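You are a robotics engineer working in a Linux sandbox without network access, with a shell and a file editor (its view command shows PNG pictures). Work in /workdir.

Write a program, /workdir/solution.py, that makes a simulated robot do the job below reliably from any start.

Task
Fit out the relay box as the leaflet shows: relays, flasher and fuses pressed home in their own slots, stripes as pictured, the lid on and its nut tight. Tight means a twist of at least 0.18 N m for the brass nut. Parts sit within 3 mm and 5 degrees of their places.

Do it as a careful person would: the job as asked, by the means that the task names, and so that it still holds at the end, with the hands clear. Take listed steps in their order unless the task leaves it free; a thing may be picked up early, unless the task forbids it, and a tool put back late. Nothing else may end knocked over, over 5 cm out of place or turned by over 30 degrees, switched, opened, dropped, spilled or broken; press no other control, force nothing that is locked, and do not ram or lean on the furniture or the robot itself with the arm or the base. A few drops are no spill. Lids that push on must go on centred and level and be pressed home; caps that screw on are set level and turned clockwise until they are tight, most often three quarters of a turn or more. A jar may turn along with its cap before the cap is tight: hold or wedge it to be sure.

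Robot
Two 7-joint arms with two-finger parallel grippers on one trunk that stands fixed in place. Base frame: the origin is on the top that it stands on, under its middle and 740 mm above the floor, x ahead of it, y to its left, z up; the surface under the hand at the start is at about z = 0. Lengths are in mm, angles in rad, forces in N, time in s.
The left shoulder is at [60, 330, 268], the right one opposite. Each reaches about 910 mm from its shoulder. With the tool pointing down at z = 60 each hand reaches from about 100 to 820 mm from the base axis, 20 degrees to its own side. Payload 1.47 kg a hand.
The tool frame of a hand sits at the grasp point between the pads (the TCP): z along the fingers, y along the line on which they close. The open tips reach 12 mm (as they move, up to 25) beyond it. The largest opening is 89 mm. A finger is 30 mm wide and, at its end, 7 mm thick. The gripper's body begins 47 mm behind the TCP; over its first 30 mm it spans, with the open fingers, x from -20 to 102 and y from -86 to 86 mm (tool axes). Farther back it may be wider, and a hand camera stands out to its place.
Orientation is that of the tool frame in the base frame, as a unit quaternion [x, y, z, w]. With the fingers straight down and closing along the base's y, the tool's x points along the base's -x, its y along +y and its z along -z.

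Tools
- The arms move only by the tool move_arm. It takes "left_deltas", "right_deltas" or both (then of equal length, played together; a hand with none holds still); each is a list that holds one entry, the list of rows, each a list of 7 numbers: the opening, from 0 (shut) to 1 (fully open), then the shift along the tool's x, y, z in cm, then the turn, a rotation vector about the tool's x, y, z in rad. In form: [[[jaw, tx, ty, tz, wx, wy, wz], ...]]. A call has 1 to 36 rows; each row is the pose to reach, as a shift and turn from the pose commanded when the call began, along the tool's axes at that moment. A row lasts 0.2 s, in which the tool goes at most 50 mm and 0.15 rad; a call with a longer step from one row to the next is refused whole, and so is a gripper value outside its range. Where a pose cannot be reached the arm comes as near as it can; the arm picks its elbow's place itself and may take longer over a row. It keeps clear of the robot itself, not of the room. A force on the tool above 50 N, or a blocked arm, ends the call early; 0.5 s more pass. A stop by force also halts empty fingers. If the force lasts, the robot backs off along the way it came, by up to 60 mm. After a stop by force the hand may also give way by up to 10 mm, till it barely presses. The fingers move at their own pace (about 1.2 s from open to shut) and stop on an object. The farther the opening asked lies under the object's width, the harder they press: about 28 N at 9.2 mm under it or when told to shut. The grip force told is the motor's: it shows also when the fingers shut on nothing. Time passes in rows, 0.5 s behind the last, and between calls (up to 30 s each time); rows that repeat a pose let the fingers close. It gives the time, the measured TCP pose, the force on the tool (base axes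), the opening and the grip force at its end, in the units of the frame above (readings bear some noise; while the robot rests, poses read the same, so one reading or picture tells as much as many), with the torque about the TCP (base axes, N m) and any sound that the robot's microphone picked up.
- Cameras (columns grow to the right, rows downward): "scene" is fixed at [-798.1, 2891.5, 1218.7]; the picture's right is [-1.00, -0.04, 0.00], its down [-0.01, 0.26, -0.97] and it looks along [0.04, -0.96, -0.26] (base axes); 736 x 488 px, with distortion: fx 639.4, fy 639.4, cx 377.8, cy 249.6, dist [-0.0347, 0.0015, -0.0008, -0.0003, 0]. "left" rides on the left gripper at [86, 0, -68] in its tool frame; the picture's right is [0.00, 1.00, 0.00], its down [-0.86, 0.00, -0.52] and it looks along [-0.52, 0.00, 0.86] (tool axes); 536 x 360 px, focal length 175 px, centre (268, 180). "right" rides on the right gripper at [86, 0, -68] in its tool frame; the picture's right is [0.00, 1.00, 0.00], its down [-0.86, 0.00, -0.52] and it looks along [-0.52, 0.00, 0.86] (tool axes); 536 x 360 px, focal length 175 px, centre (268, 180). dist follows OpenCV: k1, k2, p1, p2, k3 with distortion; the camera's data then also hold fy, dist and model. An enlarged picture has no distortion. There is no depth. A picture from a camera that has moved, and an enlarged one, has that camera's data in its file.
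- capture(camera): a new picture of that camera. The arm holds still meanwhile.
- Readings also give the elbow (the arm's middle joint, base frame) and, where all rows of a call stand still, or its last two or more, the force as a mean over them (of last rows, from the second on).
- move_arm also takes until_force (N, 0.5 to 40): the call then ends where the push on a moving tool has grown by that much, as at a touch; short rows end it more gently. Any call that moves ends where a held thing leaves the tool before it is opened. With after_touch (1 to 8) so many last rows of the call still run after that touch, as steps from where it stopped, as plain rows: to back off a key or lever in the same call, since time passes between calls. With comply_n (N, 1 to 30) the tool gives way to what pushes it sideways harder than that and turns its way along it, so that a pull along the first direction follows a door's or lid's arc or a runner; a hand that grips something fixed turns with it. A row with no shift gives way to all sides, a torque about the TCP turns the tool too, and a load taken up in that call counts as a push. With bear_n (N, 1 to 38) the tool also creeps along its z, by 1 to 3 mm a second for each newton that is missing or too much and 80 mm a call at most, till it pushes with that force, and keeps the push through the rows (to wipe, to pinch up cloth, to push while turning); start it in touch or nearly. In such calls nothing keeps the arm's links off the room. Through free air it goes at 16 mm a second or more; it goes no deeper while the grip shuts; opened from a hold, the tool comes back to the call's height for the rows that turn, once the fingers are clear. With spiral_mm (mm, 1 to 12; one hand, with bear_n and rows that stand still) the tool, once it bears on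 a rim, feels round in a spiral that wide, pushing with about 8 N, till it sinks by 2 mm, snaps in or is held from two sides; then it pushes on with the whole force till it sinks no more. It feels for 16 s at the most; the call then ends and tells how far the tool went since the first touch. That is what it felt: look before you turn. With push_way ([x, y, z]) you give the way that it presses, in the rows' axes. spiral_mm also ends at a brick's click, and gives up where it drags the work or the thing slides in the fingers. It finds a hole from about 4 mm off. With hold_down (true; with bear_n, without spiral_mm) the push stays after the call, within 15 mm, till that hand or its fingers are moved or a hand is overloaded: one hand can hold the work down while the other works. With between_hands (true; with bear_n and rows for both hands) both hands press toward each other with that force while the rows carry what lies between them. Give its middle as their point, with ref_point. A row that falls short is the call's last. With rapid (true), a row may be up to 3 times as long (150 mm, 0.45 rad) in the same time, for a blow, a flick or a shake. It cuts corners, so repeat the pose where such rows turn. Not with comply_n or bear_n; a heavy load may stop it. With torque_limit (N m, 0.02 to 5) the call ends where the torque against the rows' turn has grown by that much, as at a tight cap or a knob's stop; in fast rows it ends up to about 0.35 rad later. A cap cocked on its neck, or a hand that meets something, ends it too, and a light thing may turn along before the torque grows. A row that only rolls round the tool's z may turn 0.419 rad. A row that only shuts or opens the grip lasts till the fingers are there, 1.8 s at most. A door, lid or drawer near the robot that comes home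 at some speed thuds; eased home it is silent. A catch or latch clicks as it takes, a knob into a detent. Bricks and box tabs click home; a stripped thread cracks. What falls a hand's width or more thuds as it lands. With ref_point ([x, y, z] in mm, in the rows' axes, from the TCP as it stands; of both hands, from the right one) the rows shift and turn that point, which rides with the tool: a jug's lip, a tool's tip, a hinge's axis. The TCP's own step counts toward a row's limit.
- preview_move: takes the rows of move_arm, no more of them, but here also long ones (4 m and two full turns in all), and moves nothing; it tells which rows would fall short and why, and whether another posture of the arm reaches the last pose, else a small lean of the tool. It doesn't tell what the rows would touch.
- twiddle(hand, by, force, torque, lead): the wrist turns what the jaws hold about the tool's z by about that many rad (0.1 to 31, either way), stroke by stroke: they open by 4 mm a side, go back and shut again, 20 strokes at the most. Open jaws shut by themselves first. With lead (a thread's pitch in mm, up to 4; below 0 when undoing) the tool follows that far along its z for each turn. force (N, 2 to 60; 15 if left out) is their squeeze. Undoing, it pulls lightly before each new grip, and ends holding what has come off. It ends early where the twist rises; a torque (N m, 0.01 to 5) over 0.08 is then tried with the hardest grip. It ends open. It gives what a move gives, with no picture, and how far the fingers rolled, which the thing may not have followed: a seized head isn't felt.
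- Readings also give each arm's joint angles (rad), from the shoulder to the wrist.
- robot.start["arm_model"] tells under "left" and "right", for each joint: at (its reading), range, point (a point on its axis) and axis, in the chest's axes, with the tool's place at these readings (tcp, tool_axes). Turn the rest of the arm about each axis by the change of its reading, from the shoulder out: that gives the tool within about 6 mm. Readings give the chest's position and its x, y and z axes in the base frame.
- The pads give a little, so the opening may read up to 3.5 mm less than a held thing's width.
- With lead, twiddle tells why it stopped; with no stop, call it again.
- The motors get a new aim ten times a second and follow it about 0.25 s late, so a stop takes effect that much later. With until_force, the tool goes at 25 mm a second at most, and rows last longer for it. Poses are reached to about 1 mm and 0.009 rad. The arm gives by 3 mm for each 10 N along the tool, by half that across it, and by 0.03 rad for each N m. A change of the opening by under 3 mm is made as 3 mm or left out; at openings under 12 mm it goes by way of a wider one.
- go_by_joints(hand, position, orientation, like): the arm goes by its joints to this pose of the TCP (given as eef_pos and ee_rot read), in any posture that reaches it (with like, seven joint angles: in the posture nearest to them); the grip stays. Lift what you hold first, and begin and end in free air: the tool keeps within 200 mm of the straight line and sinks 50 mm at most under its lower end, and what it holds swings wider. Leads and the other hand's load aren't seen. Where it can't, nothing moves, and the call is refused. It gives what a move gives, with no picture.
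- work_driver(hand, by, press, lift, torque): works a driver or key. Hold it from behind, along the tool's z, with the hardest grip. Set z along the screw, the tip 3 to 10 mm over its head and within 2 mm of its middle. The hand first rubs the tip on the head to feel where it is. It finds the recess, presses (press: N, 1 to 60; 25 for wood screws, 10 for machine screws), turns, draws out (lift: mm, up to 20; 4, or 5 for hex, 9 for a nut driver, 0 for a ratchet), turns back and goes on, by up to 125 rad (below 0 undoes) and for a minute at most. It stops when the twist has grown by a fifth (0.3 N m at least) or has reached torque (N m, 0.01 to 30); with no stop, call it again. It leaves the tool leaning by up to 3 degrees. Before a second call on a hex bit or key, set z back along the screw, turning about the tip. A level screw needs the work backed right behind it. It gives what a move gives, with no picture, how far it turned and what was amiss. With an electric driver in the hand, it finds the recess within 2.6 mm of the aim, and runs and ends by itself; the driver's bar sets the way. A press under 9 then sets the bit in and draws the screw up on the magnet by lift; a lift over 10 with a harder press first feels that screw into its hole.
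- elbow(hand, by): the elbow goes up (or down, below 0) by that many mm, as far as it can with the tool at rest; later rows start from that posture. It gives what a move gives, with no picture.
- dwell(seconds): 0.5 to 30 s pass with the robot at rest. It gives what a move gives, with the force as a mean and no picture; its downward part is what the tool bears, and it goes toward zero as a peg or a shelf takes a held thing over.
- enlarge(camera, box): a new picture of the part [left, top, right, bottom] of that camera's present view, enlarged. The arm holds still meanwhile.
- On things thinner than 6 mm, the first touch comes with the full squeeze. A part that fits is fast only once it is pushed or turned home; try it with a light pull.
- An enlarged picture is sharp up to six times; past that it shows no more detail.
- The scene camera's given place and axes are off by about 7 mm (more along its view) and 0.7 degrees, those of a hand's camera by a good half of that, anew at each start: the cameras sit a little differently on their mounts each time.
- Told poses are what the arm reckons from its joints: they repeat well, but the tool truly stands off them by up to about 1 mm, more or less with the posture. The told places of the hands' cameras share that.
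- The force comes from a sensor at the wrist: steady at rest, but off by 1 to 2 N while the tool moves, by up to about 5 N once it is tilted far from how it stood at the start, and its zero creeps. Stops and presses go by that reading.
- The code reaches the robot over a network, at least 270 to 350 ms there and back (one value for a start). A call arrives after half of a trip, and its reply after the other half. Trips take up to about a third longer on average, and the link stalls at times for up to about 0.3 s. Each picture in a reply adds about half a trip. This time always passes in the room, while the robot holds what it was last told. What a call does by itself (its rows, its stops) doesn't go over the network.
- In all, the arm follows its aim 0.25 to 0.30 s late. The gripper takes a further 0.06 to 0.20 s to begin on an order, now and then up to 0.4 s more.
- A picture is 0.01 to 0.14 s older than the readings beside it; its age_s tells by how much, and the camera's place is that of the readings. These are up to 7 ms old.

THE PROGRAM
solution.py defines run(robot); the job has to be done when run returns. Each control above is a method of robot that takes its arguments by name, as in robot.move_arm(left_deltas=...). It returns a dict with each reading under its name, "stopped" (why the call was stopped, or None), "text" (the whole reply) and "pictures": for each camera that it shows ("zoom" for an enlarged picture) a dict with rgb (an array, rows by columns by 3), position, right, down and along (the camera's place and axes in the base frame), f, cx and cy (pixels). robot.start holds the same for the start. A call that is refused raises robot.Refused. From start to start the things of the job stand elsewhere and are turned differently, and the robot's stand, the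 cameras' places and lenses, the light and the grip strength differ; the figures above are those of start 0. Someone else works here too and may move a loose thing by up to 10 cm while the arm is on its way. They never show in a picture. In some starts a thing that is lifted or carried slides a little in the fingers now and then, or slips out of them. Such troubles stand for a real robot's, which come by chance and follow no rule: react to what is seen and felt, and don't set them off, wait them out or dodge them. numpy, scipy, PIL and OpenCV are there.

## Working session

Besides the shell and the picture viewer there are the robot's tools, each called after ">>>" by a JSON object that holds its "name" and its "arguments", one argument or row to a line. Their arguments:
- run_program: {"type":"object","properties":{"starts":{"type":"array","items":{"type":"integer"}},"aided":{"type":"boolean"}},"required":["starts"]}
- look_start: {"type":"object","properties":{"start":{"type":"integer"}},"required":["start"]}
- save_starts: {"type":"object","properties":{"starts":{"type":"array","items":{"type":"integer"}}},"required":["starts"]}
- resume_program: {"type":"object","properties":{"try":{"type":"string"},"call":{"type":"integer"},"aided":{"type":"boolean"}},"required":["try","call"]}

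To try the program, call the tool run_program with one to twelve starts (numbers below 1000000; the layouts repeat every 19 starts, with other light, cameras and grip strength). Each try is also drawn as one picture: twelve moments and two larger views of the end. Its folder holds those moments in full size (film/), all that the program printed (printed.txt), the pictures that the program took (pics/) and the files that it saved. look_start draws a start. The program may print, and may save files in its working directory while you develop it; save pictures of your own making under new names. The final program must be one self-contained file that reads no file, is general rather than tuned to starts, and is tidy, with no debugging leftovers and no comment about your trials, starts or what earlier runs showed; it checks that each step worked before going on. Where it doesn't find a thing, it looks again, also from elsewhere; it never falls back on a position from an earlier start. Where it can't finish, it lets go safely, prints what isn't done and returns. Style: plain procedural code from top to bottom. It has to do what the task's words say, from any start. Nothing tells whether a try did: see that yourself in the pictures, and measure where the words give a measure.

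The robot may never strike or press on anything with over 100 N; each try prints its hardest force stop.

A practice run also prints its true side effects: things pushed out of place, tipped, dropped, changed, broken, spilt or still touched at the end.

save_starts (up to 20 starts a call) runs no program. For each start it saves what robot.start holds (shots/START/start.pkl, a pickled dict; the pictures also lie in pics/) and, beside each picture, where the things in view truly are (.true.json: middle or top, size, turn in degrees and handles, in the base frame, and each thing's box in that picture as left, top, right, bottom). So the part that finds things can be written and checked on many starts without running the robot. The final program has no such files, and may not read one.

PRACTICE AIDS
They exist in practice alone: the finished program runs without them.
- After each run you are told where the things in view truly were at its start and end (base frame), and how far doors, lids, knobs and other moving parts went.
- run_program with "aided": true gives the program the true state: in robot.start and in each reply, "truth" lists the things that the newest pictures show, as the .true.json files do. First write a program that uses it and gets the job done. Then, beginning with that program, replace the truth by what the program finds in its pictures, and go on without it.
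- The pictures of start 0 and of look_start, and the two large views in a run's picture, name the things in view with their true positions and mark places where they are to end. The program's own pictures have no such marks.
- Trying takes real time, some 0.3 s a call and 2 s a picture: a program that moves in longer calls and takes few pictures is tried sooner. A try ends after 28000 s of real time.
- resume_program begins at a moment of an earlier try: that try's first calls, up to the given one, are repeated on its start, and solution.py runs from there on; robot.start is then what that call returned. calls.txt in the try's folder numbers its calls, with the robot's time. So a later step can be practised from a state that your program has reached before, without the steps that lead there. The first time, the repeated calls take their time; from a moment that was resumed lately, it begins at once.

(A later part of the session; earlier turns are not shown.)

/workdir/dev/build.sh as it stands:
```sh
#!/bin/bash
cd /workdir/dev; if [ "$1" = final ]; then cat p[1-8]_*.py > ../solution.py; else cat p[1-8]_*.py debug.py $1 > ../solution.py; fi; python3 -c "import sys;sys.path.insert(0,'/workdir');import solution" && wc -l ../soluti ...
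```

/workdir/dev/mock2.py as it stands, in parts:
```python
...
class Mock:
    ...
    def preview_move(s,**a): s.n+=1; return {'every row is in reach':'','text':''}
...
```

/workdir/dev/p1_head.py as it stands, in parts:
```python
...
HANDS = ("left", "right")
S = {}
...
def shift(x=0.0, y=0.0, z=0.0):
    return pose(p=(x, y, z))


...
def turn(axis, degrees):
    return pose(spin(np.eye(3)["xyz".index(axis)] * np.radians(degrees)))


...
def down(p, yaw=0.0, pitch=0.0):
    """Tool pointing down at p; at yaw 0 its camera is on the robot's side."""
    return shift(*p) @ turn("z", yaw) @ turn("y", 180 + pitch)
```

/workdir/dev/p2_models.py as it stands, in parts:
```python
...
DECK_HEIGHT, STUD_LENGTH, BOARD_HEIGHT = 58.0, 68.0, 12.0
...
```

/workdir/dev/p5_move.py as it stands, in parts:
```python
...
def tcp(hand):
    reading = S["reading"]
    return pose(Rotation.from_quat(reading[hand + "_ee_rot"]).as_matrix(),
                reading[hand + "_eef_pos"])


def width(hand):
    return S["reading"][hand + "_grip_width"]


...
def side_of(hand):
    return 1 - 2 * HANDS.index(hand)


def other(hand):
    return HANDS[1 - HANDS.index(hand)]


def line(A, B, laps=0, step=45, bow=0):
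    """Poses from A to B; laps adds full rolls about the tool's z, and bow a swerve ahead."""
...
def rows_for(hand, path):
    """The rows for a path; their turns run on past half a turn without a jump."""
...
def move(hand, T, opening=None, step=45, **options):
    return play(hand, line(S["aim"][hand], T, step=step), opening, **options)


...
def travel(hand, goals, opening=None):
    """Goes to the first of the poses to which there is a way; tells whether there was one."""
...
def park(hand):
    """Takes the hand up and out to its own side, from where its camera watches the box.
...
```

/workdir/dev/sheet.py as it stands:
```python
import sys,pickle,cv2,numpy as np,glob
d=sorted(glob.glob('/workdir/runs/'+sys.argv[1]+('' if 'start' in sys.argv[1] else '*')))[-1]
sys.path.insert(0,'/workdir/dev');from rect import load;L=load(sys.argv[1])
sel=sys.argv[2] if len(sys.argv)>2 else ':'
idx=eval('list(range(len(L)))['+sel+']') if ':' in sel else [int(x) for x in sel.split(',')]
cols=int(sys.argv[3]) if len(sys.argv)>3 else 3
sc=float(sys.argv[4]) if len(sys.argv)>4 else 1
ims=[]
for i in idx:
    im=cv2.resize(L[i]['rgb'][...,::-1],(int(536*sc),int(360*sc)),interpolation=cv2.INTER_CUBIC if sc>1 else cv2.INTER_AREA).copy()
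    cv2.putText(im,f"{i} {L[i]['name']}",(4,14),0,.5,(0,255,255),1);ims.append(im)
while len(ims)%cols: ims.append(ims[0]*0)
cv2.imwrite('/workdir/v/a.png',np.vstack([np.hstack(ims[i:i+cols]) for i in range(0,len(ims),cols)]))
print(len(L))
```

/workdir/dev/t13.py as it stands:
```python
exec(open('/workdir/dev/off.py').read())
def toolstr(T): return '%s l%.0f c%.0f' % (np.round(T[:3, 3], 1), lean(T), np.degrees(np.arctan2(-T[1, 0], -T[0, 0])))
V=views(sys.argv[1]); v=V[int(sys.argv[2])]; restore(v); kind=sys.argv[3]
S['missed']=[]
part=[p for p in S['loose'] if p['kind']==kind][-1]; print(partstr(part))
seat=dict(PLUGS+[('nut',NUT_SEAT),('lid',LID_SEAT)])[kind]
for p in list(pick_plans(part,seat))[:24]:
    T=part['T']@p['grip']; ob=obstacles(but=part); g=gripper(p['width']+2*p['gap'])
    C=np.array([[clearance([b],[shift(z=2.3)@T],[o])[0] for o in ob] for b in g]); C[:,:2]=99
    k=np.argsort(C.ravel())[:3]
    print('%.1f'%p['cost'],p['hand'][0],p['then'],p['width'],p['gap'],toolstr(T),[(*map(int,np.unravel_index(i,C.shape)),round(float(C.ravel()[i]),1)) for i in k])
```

```bash
cd /workdir && sed -n '947,966p' runs/017_start24/notes.txt | sed -e 's/  */ /g' | cut -c1-230; echo; sed -n '755,775p' runs/017_start19/notes.txt | sed -e 's/  */ /g' | cut -c1-230; echo;  sed -n '1043,1054p' runs/017_start28/notes.txt | sed -e 's/  */ /g' | cut -c1-230; grep -n 'stopped' runs/017_start29/notes.txt | grep -v 'as much as was asked' | sed -e 's/  */ /g' | cut -c1-330
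```

```text
[1262 #753] *examine lid [ 308. -263. 68.] -> lid [ 307. -262. 66.] z[-0.01 -0.02 1. ] m0.71 7.4s
[1272 #755] mv8 r [ 305.3 -264.1 141.4] l1 c-90 F [1.1, 0.4, -0.2] w 49.2 g 0.0 q 0.1 -0.7 0.1 2.9 0.1 0.9 -1.4 
[1272 #756] pic 158 r pick_up
[1276 #757] mv11 r [ 306.4 -263.4 86.4] l1 c-90 F [1.3, -0.1, -0.3] w 49.2 g 0.0 q 0.1 -0.5 0.1 3.0 0.1 0.7 -1.4 {'until_force': 6}
[1278 #758] mv1 r [ 306.1 -263.5 86.9] l1 c-90 F [2.2, -0.7, 2.5] w 40.1 g 27.7 q 0.1 -0.5 0.1 3.0 0.1 0.7 -1.4 
[1280 #759] mv3 r [ 306.4 -263.4 106.2] l1 c-90 F [1.1, 0.0, -2.6] w 40.1 g 27.9 q 0.1 -0.6 0.1 3.0 0.1 0.8 -1.4 
[1282 #760] mv1 r [ 306. -263.2 130.8] l1 c-90 F [0.9, 0.2, -2.5] w 40.1 g 27.4 q 0.1 -0.7 0.1 2.9 0.1 0.9 -1.4 
[1282 #760] *picked lid r fit cost 0.7 w40 gap4.5 [ 306.5 -263. 86.4] l1 c-90
[1285 #762] mv20 r [ 388.3 -112.3 229.9] l1 c-90 F [1.2, 0.0, -0.4] w 0.0 g 22.6 q 0.2 -0.3 0.4 2.3 0.1 1.1 -1.1 stopped in row 13 (right hand): the held thing left the tool; the commanded pose is now the measured one
[1285 #762] *TROUBLE in hover the lid slipped out of the fingers
[1290 #764] mv15 r [ 319.4 -520.5 339.7] l0 c150 F [1.1, 0.2, -0.4] w 14.8 g 0.1 q -0.6 -0.5 -0.1 2.2 -0.0 1.5 -0.1 
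[1294 #766] mv10 r [ 324.3 -149.4 173.4] l0 c-150 F [1.1, 0.1, -0.6] w 60.0 g 0.0 q 0.0 -0.5 0.5 2.6 0.3 1.0 -0.2 
[1294 #767] pic 159 r close_views
[1296 #768] mv2 r [ 397.8 -107.3 172.9] l0 c-150 F [0.9, 0.0, -0.9] w 60.0 g 0.2 q -0.1 -0.2 0.6 2.4 0.1 0.9 -0.1 
[1296 #769] pic 160 r close_views
[1296 #769] locate lid [ 361. -152. 82.] z[ 0.04 -0.11 0.99] m0.29 0.8s
[1296 #769] locate lid [ 437. -133. 65.] z[ 0.35 -0.02 0.94] m0.28 0.7s
[1296 #769] locate lid [348. -72. 61.] z[-0.32 -0.06 0.95] m0.26 0.4s
[1296 #769] locate red fuse [351. -77. 73.] z[-0.02 -0.06 -1. ] m0.24 1.2s
[1296 #769] *examine lid [ 389. -112. 21.] -> None 5.8s

[954 #604] mv4 l [305.4 195. 93.1] l0 c151 F [0.1, -0.1, -0.2] w 43.2 g 0.1 q 0.1 -0.4 0.4 2.9 0.3 0.7 -0.2 
[954 #605] pic 121 l pick_up
[958 #606] mv12 l [304.9 195.2 37.5] l0 c151 F [0.3, -0.2, 0.2] w 43.2 g 0.2 q 0.1 -0.2 0.5 2.9 0.2 0.4 -0.2 {'until_force': 6}
[960 #607] mv1 l [304.8 195.2 37.5] l0 c151 F [0.2, -0.6, 0.8] w 34.0 g 28.0 q 0.1 -0.2 0.5 2.9 0.2 0.4 -0.2 
[962 #608] mv3 l [304.7 195.1 57.3] l0 c152 F [0.7, 0.0, 0.5] w 34.0 g 27.9 q 0.1 -0.3 0.5 2.9 0.3 0.5 -0.2 
[963 #609] mv1 l [305.3 195.3 83.2] l0 c151 F [0.8, -0.6, 0.4] w 34.0 g 27.8 q 0.1 -0.4 0.4 2.9 0.3 0.7 -0.2 
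[963 #609] *picked red fuse l lay cost 3.4 w34 gap4.5 [304.8 194.9 37.6] l0 c151
[965 #611] mv21 l [299.1 184.6 139.7] l0 c143 F [0.4, 0.0, 0.5] w 0.0 g 21.7 q 0.2 -0.6 0.4 2.8 0.3 0.9 -0.3 stopped in row 5 (left hand): the held thing left the tool; the commanded pose is now the measured one
[965 #611] *TROUBLE in set_down the red fuse slipped out of the fingers
[966 #612] mv2 l [299.2 185.2 189.7] l0 c143 F [0.5, 0.1, 0.1] w 0.0 g 21.4 q 0.2 -0.7 0.3 2.7 0.2 1.1 -0.3 
[970 #614] mv9 l [319.9 520.2 339.8] l0 c-150 F [0.4, -0.4, -0.4] w 14.8 g 0.0 q -0.4 -0.5 -0.1 2.2 -0.1 1.5 -0.0 
[973 #616] mv8 l [232. 230.7 172.5] l0 c150 F [0.5, 0.0, 0.4] w 60.5 g 0.0 q 0.2 -1.1 0.3 2.9 0.3 1.3 -0.3 
[973 #617] pic 122 l close_views
[975 #618] mv2 l [306.9 188.1 173.3] l0 c150 F [0.4, -0.1, -0.3] w 60.5 g 0.3 q 0.1 -0.6 0.4 2.7 0.3 1.0 -0.2 
[975 #619] pic 123 l close_views
[975 #619] locate red fuse [289. 165. 16.] z[-0.36 -0.93 0. ] m0.85 0.7s
[975 #619] locate nut [343. 205. 25.] z[0.99 0. 0.14] m0.14 1.4s
[975 #619] locate nut [261. 142. 42.] z[ 0.88 0. -0.48] m0.22 1.2s
[975 #619] *examine red fuse [298. 193. 21.] -> red fuse [289. 165. 16.] z[-0.36 -0.93 0. ] m0.85 3.7s
[981 #621] mv2 l [224.2 203.2 168.9] l0 c150 F [0.3, 0.0, -0.1] w 60.5 g 0.1 q 0.3 -1.0 0.4 2.9 0.3 1.2 -0.2 
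[981 #622] pic 124 l close_views

[1335 #820] *examine nut [113. 21. 13.] -> nut [113. 21. 12.] z[-1. -0.04 -0. ] m0.73 3.9s
[1346 #822] mv11 l [112.1 20.6 90.3] l0 c92 F [0.2, -0.7, -0.3] w 23.9 g 0.1 q 0.6 -0.4 0.8 2.8 0.4 0.7 -0.5 
[1346 #823] pic 161 l pick_up
[1349 #824] mv11 l [112.8 21. 37.9] l0 c92 F [-0.2, 0.0, 0.9] w 23.9 g 0.1 q 0.5 -0.1 1.0 2.8 0.3 0.4 -0.3 {'until_force': 6} stopped in row 11 (left hand): the force on the tool changed by as much as was asked; the commanded pose
[1350 #825] mv1 l [113.1 21.2 38.8] l0 c92 F [0.2, -0.7, -0.4] w 23.9 g 0.0 q 0.5 -0.2 1.0 2.8 0.3 0.5 -0.3 
[1352 #826] mv1 l [113. 21. 38.9] l0 c92 F [0.0, -0.7, -0.3] w 14.7 g 27.7 q 0.5 -0.2 1.0 2.8 0.3 0.5 -0.3 
[1354 #827] mv3 l [112.8 20.9 59. ] l0 c92 F [-0.2, -0.5, -1.1] w 14.7 g 28.3 q 0.6 -0.3 0.9 2.8 0.4 0.6 -0.4 
[1355 #828] mv1 l [112.2 20.7 83.7] l0 c92 F [0.1, -0.7, -0.6] w 0.0 g 18.0 q 0.6 -0.4 0.8 2.8 0.4 0.7 -0.4 stopped in row 1 (left hand): the held thing left the tool; the commanded pose is now the measured one
[1355 #828] *TROUBLE in pick_up the nut slipped out of the fingers
[1356 #829] mv2 l [111.7 20.6 134.2] l0 c92 F [0.2, -0.7, -0.4] w 0.0 g 21.8 q 0.7 -0.5 0.7 2.7 0.4 0.9 -0.5 
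[1361 #831] mv15 l [319.5 519. 339.3] l0 c-150 F [0.1, -0.6, -0.4] w 14.7 g 0.0 q -0.3 -0.6 -0.3 2.2 -0.1 1.5 0.0 
[1368 #833] mv21 l [184.7 80.7 167.7] l0 c38 F [0.0, -0.5, -0.4] w 60.5 g 0.0 q 1.0 -0.6 0.1 2.8 0.1 1.0 -1.4 
605:[834 #483] mv12 l [149.4 78.4 40. ] l15 c-120 F [0.2, -0.3, 0.3] w 34.1 g 27.9 q 0.5 -0.4 0.8 3.0 1.1 0.5 1.3 {'until_force': 4} stops so far: 1, the hardest at 69 N stopped in row 12 (left hand): the force on the tool passed its limit at 69 N (the readings are from after the stop); the commanded pose is now the measured one
1166:[1790 #964] twiddle r [297.8 50.5 140.9] l0 c-78 F [-0.1, 0.1, 0.3] w 39.3 g 0.1 q 0.5 0.0 0.5 2.3 -0.0 0.8 -0.7 {'hand': 'right', 'by': 20, 'force': 20, 'torque': 0.27, 'lead': 1} stops so far: 1, the hardest at 69 N fingers rolled: 3.595 strokes: 4 stopped: the twist at the wrist rose to the torque asked for
```

```bash
cd /workdir && cat > dev/slides.py <<'EOF'
import re,sys,glob,numpy as np
for d in sorted(sum([glob.glob('/workdir/runs/'+a+'*') for a in sys.argv[1:]],[])):
    try: L=open(d+'/notes.txt').read().split('\n')
    except: continue
    kind=''; out=[]; n=0
    for l in L:
        if '*picked' in l: kind=' '.join(l.split('*picked')[1].split('cost')[0].split()); n+=1
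        m=re.search(r'#(\d+)\] grip err.*mid \[(.*?)\] rot \[(.*?)\]',l)
        if m:
            a=np.array(m[2].split(),float); r=np.array(m[3].split(),float)
            if np.linalg.norm(a)>3 or np.linalg.norm(r)>6: out.append('#%s %s %s %s'%(m[1],kind,a.round(1).tolist(),r.round(0).astype(int).tolist()))
        if 'slipped' in l: out.append(l.split(']')[0].split()[-1]+' SLIP '+l.split(' the ')[1][:12])
    print(d[-11:],n,'picks;',' | '.join(out))
EOF
python3 dev/slides.py 015 016 017; python3 dev/sheet.py 017_start24 158,159,160,161,162,163 3 1
```

```text
015_start21 14 picks; #492 blue fuse l pass [2.8, 0.0, 2.6] [0, 1, 0] | #595 yellow fuse l pass [-0.1, -0.1, 3.2] [0, 0, 0]
015_start22 9 picks; #429 yellow fuse l pass [0.6, 0.8, 4.2] [0, 1, 1]
015_start24 0 picks; 
015_start25 5 picks; 
015_start26 16 picks; #366 orange fuse l pass [3.4, -0.2, 0.4] [0, 2, 0] | #457 yellow fuse l pass [2.6, -1.4, 1.2] [-1, 0, 0]
015_start27 19 picks; #302 green fuse l pass [4.8, 2.2, 1.0] [1, 1, 0] | #374 orange fuse l pass [4.3, 1.2, 1.0] [0, 1, 1] | #426 orange fuse l pass [5.5, 1.2, -1.9] [0, 1, 0] | #461 orange fuse l pass [0.8, 0.2, 4.4] [0, -4, 1] | #691 blue fuse l pass [-2.0, -0.0, 2.3] [0, 0, 0] | #695 blue fuse l pass [2.4, 0.4, -1.8] [0, 1, 0] | #699 blue fuse l pass [-2.4, -0.0, 2.0] [0, 0, 0] | #748 yellow fuse r pass [1.7, 0.7, 4.0] [0, 1, 0] | #764 yellow fuse r pass [-3.6, 2.1, 2.5] [0, 8, 1] | #860 red fuse l pass [-2.8, 0.4, 7.0] [-1, 7, 0] | #868 red fuse l pass [3.6, 0.1, -2.0] [0, 4, 0] | #1081 nut r fit [-4.5, 0.2, 4.5] [0, 7, 0]
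015_start28 3 picks; 
015_start29 3 picks; 
015_start30 13 picks; #428 yellow fuse r pass [-1.8, -1.7, 1.8] [0, 1, 0] | #607 yellow fuse l pass [2.0, -0.2, 2.4] [0, 0, 0]
015_start31 17 picks; 
015_start34 24 picks; #277 green fuse l pass [-2.2, -0.2, 3.8] [0, -4, 0] | #361 orange fuse r pass [-3.0, 0.6, 4.4] [0, 3, 0] | #721 blue fuse r pass [0.4, 0.8, 3.3] [0, -3, 0] | #1446 SLIP nut slipped  | #1613 SLIP nut slipped  | #1813 SLIP nut slipped  | #1890 nut r fit [-2.1, 1.4, 2.0] [0, -3, 0]
015_start36 2 picks; 
016_start34 6 picks; #224 SLIP nut slipped 
017_start19 15 picks; #611 SLIP red fuse sli
017_start22 9 picks; 
017_start24 15 picks; #312 green fuse l pass [-0.1, -0.9, 3.1] [0, 0, 0] | #423 orange fuse l pass [-0.8, -0.7, 3.4] [0, 0, 0] | #590 blue fuse l pass [-0.0, -1.1, 3.2] [0, 0, 0] | #718 red fuse l pass [-0.9, -0.6, 3.6] [0, 1, 0] | #762 SLIP lid slipped 
017_start25 14 picks; #674 red fuse l pass [-2.9, 1.2, 2.6] [0, 1, 0]
017_start28 15 picks; #73 black relay l fit [0.7, 0.0, 3.9] [0, 0, 0] | #122 black relay l fit [-0.0, -0.0, 5.6] [0, 1, 0] | #376 orange fuse l pass [-3.2, 0.4, 7.0] [0, 1, -1] | #461 yellow fuse l pass [-2.2, 0.4, 4.0] [0, 0, 0] | #828 SLIP nut slipped 
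017_start29 21 picks; #121 black relay l fit [-0.2, 0.2, 5.5] [0, 2, 0]
590
```

View /workdir/v/a.png

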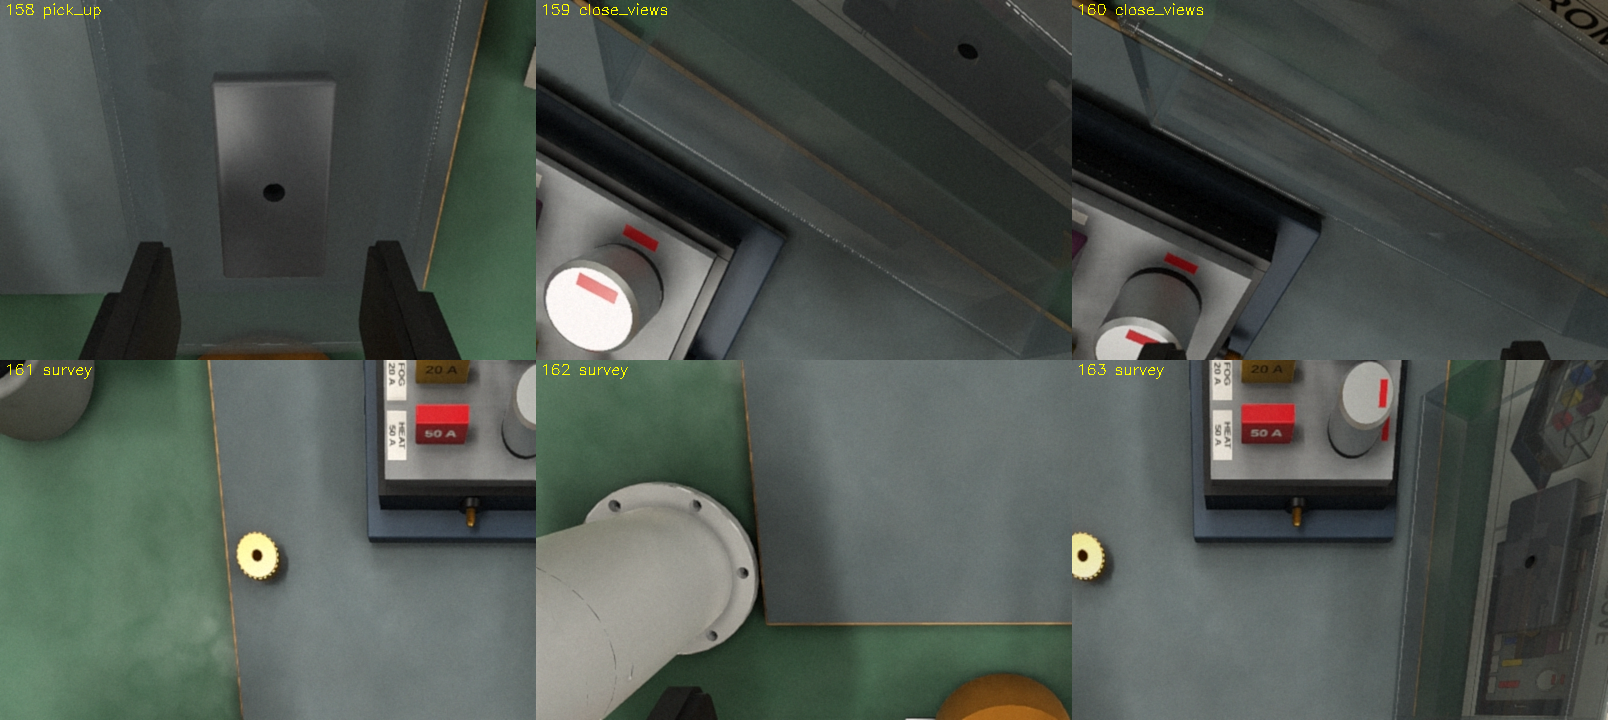

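```bash
cd /workdir && sed -n '983,1064p' runs/017_start25/notes.txt | sed -e 's/  */ /g' | cut -c1-330 | awk 'NR<16 || NR>55'; python3 dev/t13.py 017_start25 $(grep -n 'pic .* pick_up' runs/017_start25/notes.txt | awk -F: '$1>1040' | head -1 | sed -e 's/.*pic \([0-9]*\).*/\1/') nut | head -14
```

```text
[1334 #779] *STEP nut [ 0. 0. 53.]
[1338 #781] mv11 r [ 320.9 -519.8 341.7] l0 c150 F [0.7, -0.8, 0.8] w 14.7 g 0.0 q -0.5 -0.5 -0.1 2.2 -0.1 1.5 -0.1 
[1342 #783] mv15 r [ 162.4 -417.6 169.4] l1 c-90 F [0.8, -0.5, 0.2] w 60.0 g 0.0 q -0.2 -1.6 -0.4 3.1 -0.4 1.7 -1.8 
[1342 #784] pic 151 r close_views
[1344 #785] mv2 r [ 245.7 -408.6 171.7] l0 c-90 F [0.4, -1.0, 0.5] w 60.0 g 0.2 q 0.1 -1.1 -0.4 2.9 -0.4 1.3 -1.6 
[1344 #786] pic 152 r close_views
[1344 #786] locate nut [ 161. -343. 20.] z[ 0. -0. 1.] m0.64 2.1s
[1344 #786] *examine nut [ 161. -343. 20.] -> nut [ 161. -343. 20.] z[ 0. -0. 1.] m0.64 2.6s
[1344 #787] preview r 22 [ 162. -342.7 145. ] l30 c-175 right hand would fall short: row 19, 20, 21, 22 (row 19: the arm would meet the robot's body; short by 14.0 mm and 0.0 rad; another posture of the arm reaches the last pose)
[1344 #788] preview r 25 [ 162. -342.7 145. ] l30 c-175 right hand would fall short: row 22, 23, 24, 25 (row 22: the arm would meet the robot's body; short by 14.0 mm and 0.0 rad; another posture of the arm reaches the last pose)
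[1344 #789] preview r 22 [ 162. -342.7 145. ] l30 c-175 right hand would fall short: row 19, 20, 21, 22 (row 19: the arm would meet the robot's body; short by 14.0 mm and 0.0 rad; another posture of the arm reaches the last pose)
[1344 #790] preview r 27 [ 162. -342.7 145. ] l30 c-175 right hand would fall short: row 24, 25, 26, 27 (row 24: the arm would meet the robot's body; short by 14.0 mm and 0.0 rad; another posture of the arm reaches the last pose)
[1344 #791] preview r 26 [ 161.9 -343.5 145. ] l30 c155 right hand would fall short: row 23, 24, 25, 26 (row 23: the arm would meet the robot's body; short by 17.0 mm and 0.0 rad; another posture of the arm reaches the last pose)
[1344 #792] preview r 29 [ 161.9 -343.5 145. ] l30 c155 right hand would fall short: row 26, 27, 28, 29 (row 26: the arm would meet the robot's body; short by 17.0 mm and 0.0 rad; another posture of the arm reaches the last pose)
[1344 #793] preview r 26 [ 161.9 -343.5 145. ] l30 c155 right hand would fall short: row 23, 24, 25, 26 (row 23: the arm would meet the robot's body; short by 17.0 mm and 0.0 rad; another posture of the arm reaches the last pose)
[1378 #835] preview l 18 [ 166.4 -338.9 145. ] l45 c35 left hand would fall short: row 17, 18 (row 17: the arm would meet the robot's body; short by 15.0 mm and 0.0 rad; another posture of the arm reaches the last pose)
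[1378 #836] preview l 19 [ 166.4 -338.9 145. ] l45 c35 left hand would fall short: row 18, 19 (row 18: the arm would meet the robot's body; short by 15.0 mm and 0.0 rad; another posture of the arm reaches the last pose)
[1378 #836] *TROUBLE in pick_up there is no way to get at the nut
[1393 #838] mv15 r [ 160.8 -418.1 171.4] l0 c-90 F [1.1, -0.8, 0.6] w 60.0 g 0.1 q -0.1 -1.6 -0.5 3.0 -0.5 1.7 -1.7 
[1393 #839] pic 153 r close_views
[1395 #840] mv2 r [ 245.1 -407.9 171.3] l0 c-90 F [0.9, -0.9, 0.4] w 60.0 g 0.0 q 0.1 -1.1 -0.5 2.9 -0.5 1.3 -1.5 
[1395 #841] pic 154 r close_views
[1395 #841] locate nut [ 160. -343. 20.] z[ 0. -0. 1.] m0.63 2.0s
[1395 #841] *examine nut [ 161. -343. 20.] -> nut [ 160. -343. 20.] z[ 0. -0. 1.] m0.63 2.5s
[1395 #842] preview r 20 [ 161.8 -342.5 145. ] l30 c-158 right hand would fall short: row 16, 17, 18, 19, 20 (row 16: the arm would meet the robot's body; short by 7.0 mm and 0.0 rad; no clear posture reaches the last pose from here; it does with the tool turned by [0.209, -0.105, -0.087] rad about the base axes)
[1395 #843] preview r 23 [ 161.8 -342.5 145. ] l30 c-158 right hand would fall short: row 19, 20, 21, 22, 23 (row 19: the arm would meet the robot's body; short by 7.0 mm and 0.0 rad; no clear posture reaches the last pose from here; it does with the tool turned by [0.209, -0.105, -0.087] rad about the base axes)
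[1395 #844] preview r 20 [ 161.8 -342.5 145. ] l30 c-158 right hand would fall short: row 16, 17, 18, 19, 20 (row 16: the arm would meet the robot's body; short by 7.0 mm and 0.0 rad; no clear posture reaches the last pose from here; it does with the tool turned by [0.209, -0.105, -0.087] rad about the base axes)
[1395 #845] preview r 25 [ 161.8 -342.5 145. ] l30 c-158 right hand would fall short: row 21, 22, 23, 24, 25 (row 21: the arm would meet the robot's body; short by 7.0 mm and 0.0 rad; no clear posture reaches the last pose from here; it does with the tool turned by [0.209, -0.105, -0.087] rad about the base axes)
[1423 #847] mv19 r [ 188.1 -347.8 92.6] l30 c172 F [0.7, -0.7, 0.4] w 36.0 g 0.1 q -0.1 -0.5 -0.0 2.9 -0.0 1.2 0.0 
[1423 #848] pic 155 r pick_up
[1427 #849] mv12 r [ 165.9 -344.1 52.4] l30 c172 F [0.6, -1.4, 0.2] w 36.0 g 0.0 q -0.1 -0.5 -0.0 3.0 -0.0 1.1 0.0 {'until_force': 6} right hand out of reach, approached as far as the arm can: row 11 (row 11: the arm would meet the robot's body; short by 4.0 mm and 0.0 rad)
[1429 #850] mv1 r [ 168.3 -344.6 53.8] l30 c172 F [0.8, -1.5, 1.3] w 0.0 g 22.5 q -0.1 -0.5 -0.0 3.0 -0.0 1.1 0.0 stopped in row 1 (right hand): the held thing left the tool; the commanded pose is now the measured one
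[1431 #851] mv1 r [ 168.2 -344.5 53.7] l30 c172 F [1.0, -1.0, 0.4] w 36.0 g 0.1 q -0.1 -0.5 -0.0 3.0 -0.0 1.1 0.0 
[1431 #851] *TROUBLE in pick_up the fingers missed the nut
[1432 #852] mv2 r [ 192.5 -348.4 97.1] l30 c172 F [0.3, -0.7, 0.2] w 36.0 g 0.0 q -0.1 -0.5 -0.0 2.9 -0.0 1.3 0.0 
[1436 #854] mv9 r [ 320.5 -519.4 338.7] l0 c150 F [0.9, -0.9, 0.5] w 14.7 g 0.0 q -0.3 -0.5 -0.2 2.2 -0.1 1.5 0.0 
[1441 #856] mv15 r [ 161.4 -417.2 171.9] l0 c-90 F [0.6, -0.8, 0.9] w 60.3 g 0.1 q -0.0 -1.6 -0.5 3.0 -0.5 1.7 -1.7 
[1441 #857] pic 156 r close_views
[1444 #858] mv2 r [ 245.2 -407.9 172.4] l0 c-90 F [0.4, -0.6, 0.3] w 60.3 g 0.0 q 0.2 -1.2 -0.5 2.9 -0.5 1.4 -1.5 
[1444 #859] pic 157 r close_views
[1444 #859] locate nut [ 159. -326. 22.] z[0.5 0.35 0.79] m0.66 1.6s
[1444 #859] *examine nut [ 160. -343. 19.] -> nut [ 159. -326. 22.] z[0.5 0.35 0.79] m0.66 2.0s
nut [ 160. -343.   20.] z[ 0. -0.  1.] m0.63
3.5 r lay 26.6 4.5 [ 161.8 -342.5   44.6] l30 c-158 [(9, 9, 59.2), (1, 9, 62.6), (3, 9, 66.2)]
3.5 r lay 26.6 4.5 [ 161.9 -343.2   44.6] l30 c172 [(9, 9, 46.2), (10, 9, 50.5), (7, 9, 55.0)]
3.5 r lay 26.6 4.5 [ 161.6 -344.    44.6] l30 c142 [(11, 9, 21.4), (10, 9, 31.1), (12, 9, 43.3)]
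3.9 r lay 26.6 4.5 [ 161.8 -342.5   44.6] l30 c22 [(8, 9, 59.2), (0, 9, 62.6), (2, 9, 66.2)]
3.9 r lay 26.6 4.5 [ 161.6 -344.    44.6] l30 c-38 [(10, 9, 31.1), (8, 9, 45.0), (13, 9, 50.2)]
3.9 r lay 26.6 4.5 [ 161.4 -341.9   44.6] l30 c-128 [(14, 36, 59.2), (11, 4, 66.4), (11, 36, 67.7)]
4.0 r lay 26.6 4.5 [ 161.4 -341.9   44.6] l30 c52 [(14, 36, 59.2), (0, 9, 72.3), (2, 9, 77.8)]
4.2 r lay 26.6 4.5 [ 161.  -344.4   44.6] l30 c-68 [(10, 9, 19.5), (13, 9, 31.5), (8, 9, 55.8)]
4.4 r lay 26.6 4.5 [ 161.9 -343.2   44.6] l30 c-8 [(8, 9, 46.2), (10, 9, 50.5), (6, 9, 55.0)]
4.5 r lay 26.6 4.5 [ 161.4 -336.6   42.7] l45 c82 [(14, 35, 36.1), (14, 33, 36.8), (14, 36, 39.8)]
4.5 r lay 26.6 4.5 [ 159.5 -349.5   42.7] l45 c-98 [(13, 9, 9.5), (10, 9, 27.9), (14, 9, 31.0)]
4.5 r lay 26.6 4.5 [ 163.1 -349.6   43.2] l45 c-68 [(13, 9, 11.4), (10, 9, 23.3), (14, 9, 31.5)]
4.5 r lay 26.6 4.5 [ 164.5 -337.9   42.7] l45 c52 [(14, 19, 29.4), (14, 20, 29.4), (14, 18, 30.9)]
```

```bash
cd /workdir && cat > dev/x4.py <<'EOF'

import re
def _run(robot):
    S.update(robot=robot, reading=robot.start, arms=robot.start["arm_model"], aim={}, opening={},
             lens={}, white={}, boxes={}, mount_error={}, held={}, loose=[], hints=[], fitted=[],
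             missed=[], used=[], snaps=0)
    for hand in HANDS:
        S["aim"][hand], S["opening"][hand] = tcp(hand), width(hand)
        S["mount_error"][hand], S["held"][hand] = np.eye(4), None
    for hand in HANDS:
        move(hand, down((380, 270 * side_of(hand), 380), 25 * side_of(hand), 15))
    S["box"] = shift(297, 0, 58); S["leaflet"] = S["box"] @ shift(125, 0, -DECK_HEIGHT)
    for hand in HANDS: park(hand)
    out = open('reach.txt', 'w')
    for hand, centre, azs in (("right", (60, -330), (-40, 0, 45, 90)), ("left", (60, -330), (0, 45, 90)), ("right", (0, 0), (0, -45, 45)), ("left", (60, 330), (0, -45, -90))):
        park(other(hand))
        travel(hand, [down((330, 0.6 * centre[1], 250), 90 * side_of(hand))], 36)
        for az in azs:
            for roll in (0, 90, 180, 270):
                res = []
                for ln in (0, 15, 30, 45, 60):
                    def at(r, z): return shift(*centre, 0) @ turn("z", az) @ shift(r, 0, z) @ turn("y", ln) @ down((0, 0, 0), roll)
                    first = line(S["aim"][hand], at(250, 120), step=120)
                    first = first[::-1 - len(first) // 5][::-1] + [at(200, 40)]
                    rs = np.arange(180, 40, -5)
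                    reply = S["robot"].preview_move(**rows_for(hand, first + [at(r, 40) for r in rs]))
                    m = re.search(r'\(row (\d+): ([^;]*);', reply["text"])
                    k = int(m[1]) - 1 - len(first) if m else None
                    res.append('%s%s' % ('ok' if k is None else 'pre' if k < 0 else rs[k] + 5, '' if not m or 'body' in m[2] else '[' + m[2][:14] + ']'))
                print(hand[0], centre, 'az', az, 'roll', roll, *res, file=out, flush=True)
        park(hand)
EOF
dev/build.sh x4.py
```

```text
1827 ../solution.py
```

>>> {"name": "run_program", "arguments": {
  "starts": [25],
  "aided": true
}}

```text
start 25: the program ran to its end; ended at 164 s after 284 calls; force stops 0; side effects: none; picture: runs/018_start25/film.png
truly, at the start (base frame, mm): clear lid middle [272.0, -341.0, 43.0], turned -80.0 degrees; blade fuse middle [266.0, 228.0, 17.0], turned 161.0 degrees; blade fuse middle [233.0, 288.0, 17.0], turned -59.0 degrees; blade fuse middle [188.0, -17.0, 17.0], turned 30.0 degrees; blade fuse middle [196.0, -84.0, 17.0], turned -95.0 degrees; blade fuse middle [270.0, 185.0, 17.0], turned -63.0 degrees; blade fuse middle [385.0, 232.0, 17.0], turned -15.0 degrees; lamp relay middle [312.0, 275.0, 38.0], turned -90.0 degrees; lamp relay middle [312.0, 107.0, 38.0], turned 0.0 degrees; horn relay middle [312.0, 219.0, 38.0], turned -180.0 degrees; flasher can middle [312.0, 163.0, 41.0], turned -90.0 degrees; wiring leaflet middle [522.0, -68.0, 133.0], turned -88.0 degrees; relay box middle [297.0, -50.0, 69.0], turned -90.0 degrees; wiring board middle [262.0, -50.0, 15.0], turned -90.0 degrees; ignition coil box middle [252.0, 425.0, 28.0], turned -84.0 degrees; disc sander plug middle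 [750.0, 92.0, 200.0], turned 180.0 degrees
truly, at the end (base frame, mm): clear lid middle [272.0, -341.0, 43.0], turned -80.0 degrees; blade fuse middle [266.0, 228.0, 17.0], turned 161.0 degrees; blade fuse middle [233.0, 288.0, 17.0], turned -59.0 degrees; blade fuse middle [188.0, -17.0, 17.0], turned 30.0 degrees; blade fuse middle [196.0, -84.0, 17.0], turned -95.0 degrees; blade fuse middle [270.0, 185.0, 17.0], turned -63.0 degrees; blade fuse middle [385.0, 232.0, 17.0], turned -15.0 degrees; lamp relay middle [312.0, 275.0, 38.0], turned -90.0 degrees; lamp relay middle [312.0, 107.0, 38.0], turned 0.0 degrees; horn relay middle [312.0, 219.0, 38.0], turned -180.0 degrees; flasher can middle [312.0, 163.0, 41.0], turned -90.0 degrees; brass nut middle [161.0, -343.0, 20.0], turned 134.0 degrees; red tape gun middle [265.0, -525.0, 29.0], turned 0.0 degrees; ignition coil box middle [252.0, 425.0, 28.0], turned -84.0 degrees; brake cylinder middle [152.0, 420.0, 23.0], turned -102.0 degrees
```

```bash
cd /workdir; cat runs/018_start25/reach.txt; tail -3 runs/018_start25/notes.txt | cut -c1-200
```

```text
r (60, -330) az -40 roll 0 185 155 125 110 110
r (60, -330) az -40 roll 90 pre[joint 2, 7 at ] pre[joint 2, 7 at ] pre[joint 2, 7 at ] pre[joint 2, 7 at ] pre[joint 2, 7 at ]
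r (60, -330) az -40 roll 180 170[joint 2, 4 at ] 105 100 110 110
r (60, -330) az -40 roll 270 170[joint 2, 4 at ] 125 115 115 115
r (60, -330) az 0 roll 0 185 155 125 110 110
r (60, -330) az 0 roll 90 pre[joint 2, 7 at ] pre[joint 2, 7 at ] pre[joint 2, 7 at ] pre[joint 2, 7 at ] pre[joint 2, 7 at ]
r (60, -330) az 0 roll 180 170[joint 2, 4 at ] 105 105 110 110
r (60, -330) az 0 roll 270 170[joint 2, 4 at ] 130 120 120 120
r (60, -330) az 45 roll 0 180 150 120 105 110
r (60, -330) az 45 roll 90 170[joint 2, 4 at ] 125 115 115 115
r (60, -330) az 45 roll 180 170[joint 2, 4 at ] 100[joint 2, 4 at ] 100 105 110
r (60, -330) az 45 roll 270 170[joint 2, 4 at ] 125 115 115 115
r (60, -330) az 90 roll 0 175 150 115 95 pre
r (60, -330) az 90 roll 90 185 120 100 105 pre
r (60, -330) az 90 roll 180 170[joint 2, 4 at ] 100[joint 2, 4 at ] 95 pre pre
r (60, -330) az 90 roll 270 170[joint 2, 4 at ] 120 100 pre pre
l (60, -330) az 0 roll 0 180 pre[the arm is str] pre[the arm is str] pre[the arm is str] pre[the arm is str]
l (60, -330) az 0 roll 90 150 pre[the arm is str] pre[the arm is str] pre[the arm is str] pre[the arm is str]
l (60, -330) az 0 roll 180 135[the arm would ] pre[the arm is str] pre[the arm is str] pre[the arm is str] pre[the arm is str]
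l (60, -330) az 0 roll 270 150 pre[the arm is str] pre[the arm is str] pre[the arm is str] pre[the arm is str]
l (60, -330) az 45 roll 0 175 150 120 105 105
l (60, -330) az 45 roll 90 145[the arm would ] 120 115 115 110
l (60, -330) az 45 roll 180 145[the arm would ] 100[the arm would ] 100 105 105
l (60, -330) az 45 roll 270 145[the arm would ] 120 115 115 110
l (60, -330) az 90 roll 0 180[the arm would ] 150 115 95 pre
l (60, -330) az 90 roll 90 180[the arm would ] 120[the arm would ] 100 100 pre
l (60, -330) az 90 roll 180 185[the arm would ] pre 90 pre pre
l (60, -330) az 90 roll 270 pre[the arm would ] 120[the arm would ] 100 pre pre
r (0, 0) az 0 roll 0 120 90 75 80 80
r (0, 0) az 0 roll 90 100 90 90 90 85
r (0, 0) az 0 roll 180 70 70 75 80 80
r (0, 0) az 0 roll 270 100 90 90 90 85
r (0, 0) az -45 roll 0 125 90 75 80 80
r (0, 0) az -45 roll 90 100 90 90 90 85
r (0, 0) az -45 roll 180 70 pre 185 80 80
r (0, 0) az -45 roll 270 100 pre 90 90 85
r (0, 0) az 45 roll 0 125 90 75 80 pre[the arm is str]
r (0, 0) az 45 roll 90 100 90 90 90 pre[the arm is str]
r (0, 0) az 45 roll 180 70 70 75 80 pre[the arm is str]
r (0, 0) az 45 roll 270 100 90 90 90 pre[the arm is str]
l (60, 330) az 0 roll 0 185 155 125 110 110
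l (60, 330) az 0 roll 90 170[joint 2, 4 at ] 130 120 120 115
l (60, 330) az 0 roll 180 170[joint 2, 4 at ] 105 105 110 110
l (60, 330) az 0 roll 270 pre[joint 2, 7 at ] pre[joint 2, 7 at ] pre[joint 2, 7 at ] pre[joint 2, 7 at ] pre[joint 2, 7 at ]
l (60, 330) az -45 roll 0 180 150 120 105 110
l (60, 330) az -45 roll 90 170[joint 2, 4 at ] 125 115 115 110
l (60, 330) az -45 roll 180 170[joint 2, 4 at ] 100[joint 2, 4 at ] 100 105 110
l (60, 330) az -45 roll 270 180 125 115 115 110
l (60, 330) az -90 roll 0 175 150 115 95 pre
l (60, 330) az -90 roll 90 170[joint 2, 4 at ] 120 100 pre pre
l (60, 330) az -90 roll 180 180 100[joint 2, 4 at ] 90 pre pre
l (60, 330) az -90 roll 270 185 120 105 100 pre
[133 #22] mv15 l [330.6 196.2 251.5] l0 c90 F [-0.2, 0.0, -0.5] w 35.7 g 0.2 q 0.7 -0.6 -0.2 2.5 -0.1 1.2 -1.0 
[163 #24] mv15 l [319.5 520.4 340.3] l0 c-150 F [-0.1, -0.1, -0.4] w 14.7 g 0.1 q -0.1 -0.6 -0.4 2.2 -0.2 1.5 0.1 
[163 #24] *END 103 MB cpu 3
```

```bash
cd /workdir; grep -n 'pic ' runs/017_start28/notes.txt | sed -n '160,172p' | cut -c1-60; python3 dev/sheet.py 017_start28 161,162,163,166,169,170 3 1
```

```text
1038:[1333 #818] pic 159 l close_views
1040:[1335 #820] pic 160 l close_views
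1045:[1346 #823] pic 161 l pick_up
1056:[1369 #835] pic 162 l close_views
1058:[1370 #837] pic 163 l close_views
1066:[1385 #843] pic 164 l close_views
1068:[1388 #845] pic 165 l close_views
1077:[1401 #848] pic 166 l survey
1078:[1401 #849] pic 167 l survey
1079:[1401 #850] pic 168 l survey
1080:[1401 #851] pic 169 l survey
1081:[1401 #852] pic 170 l survey
1082:[1401 #853] pic 171 l survey
802
```

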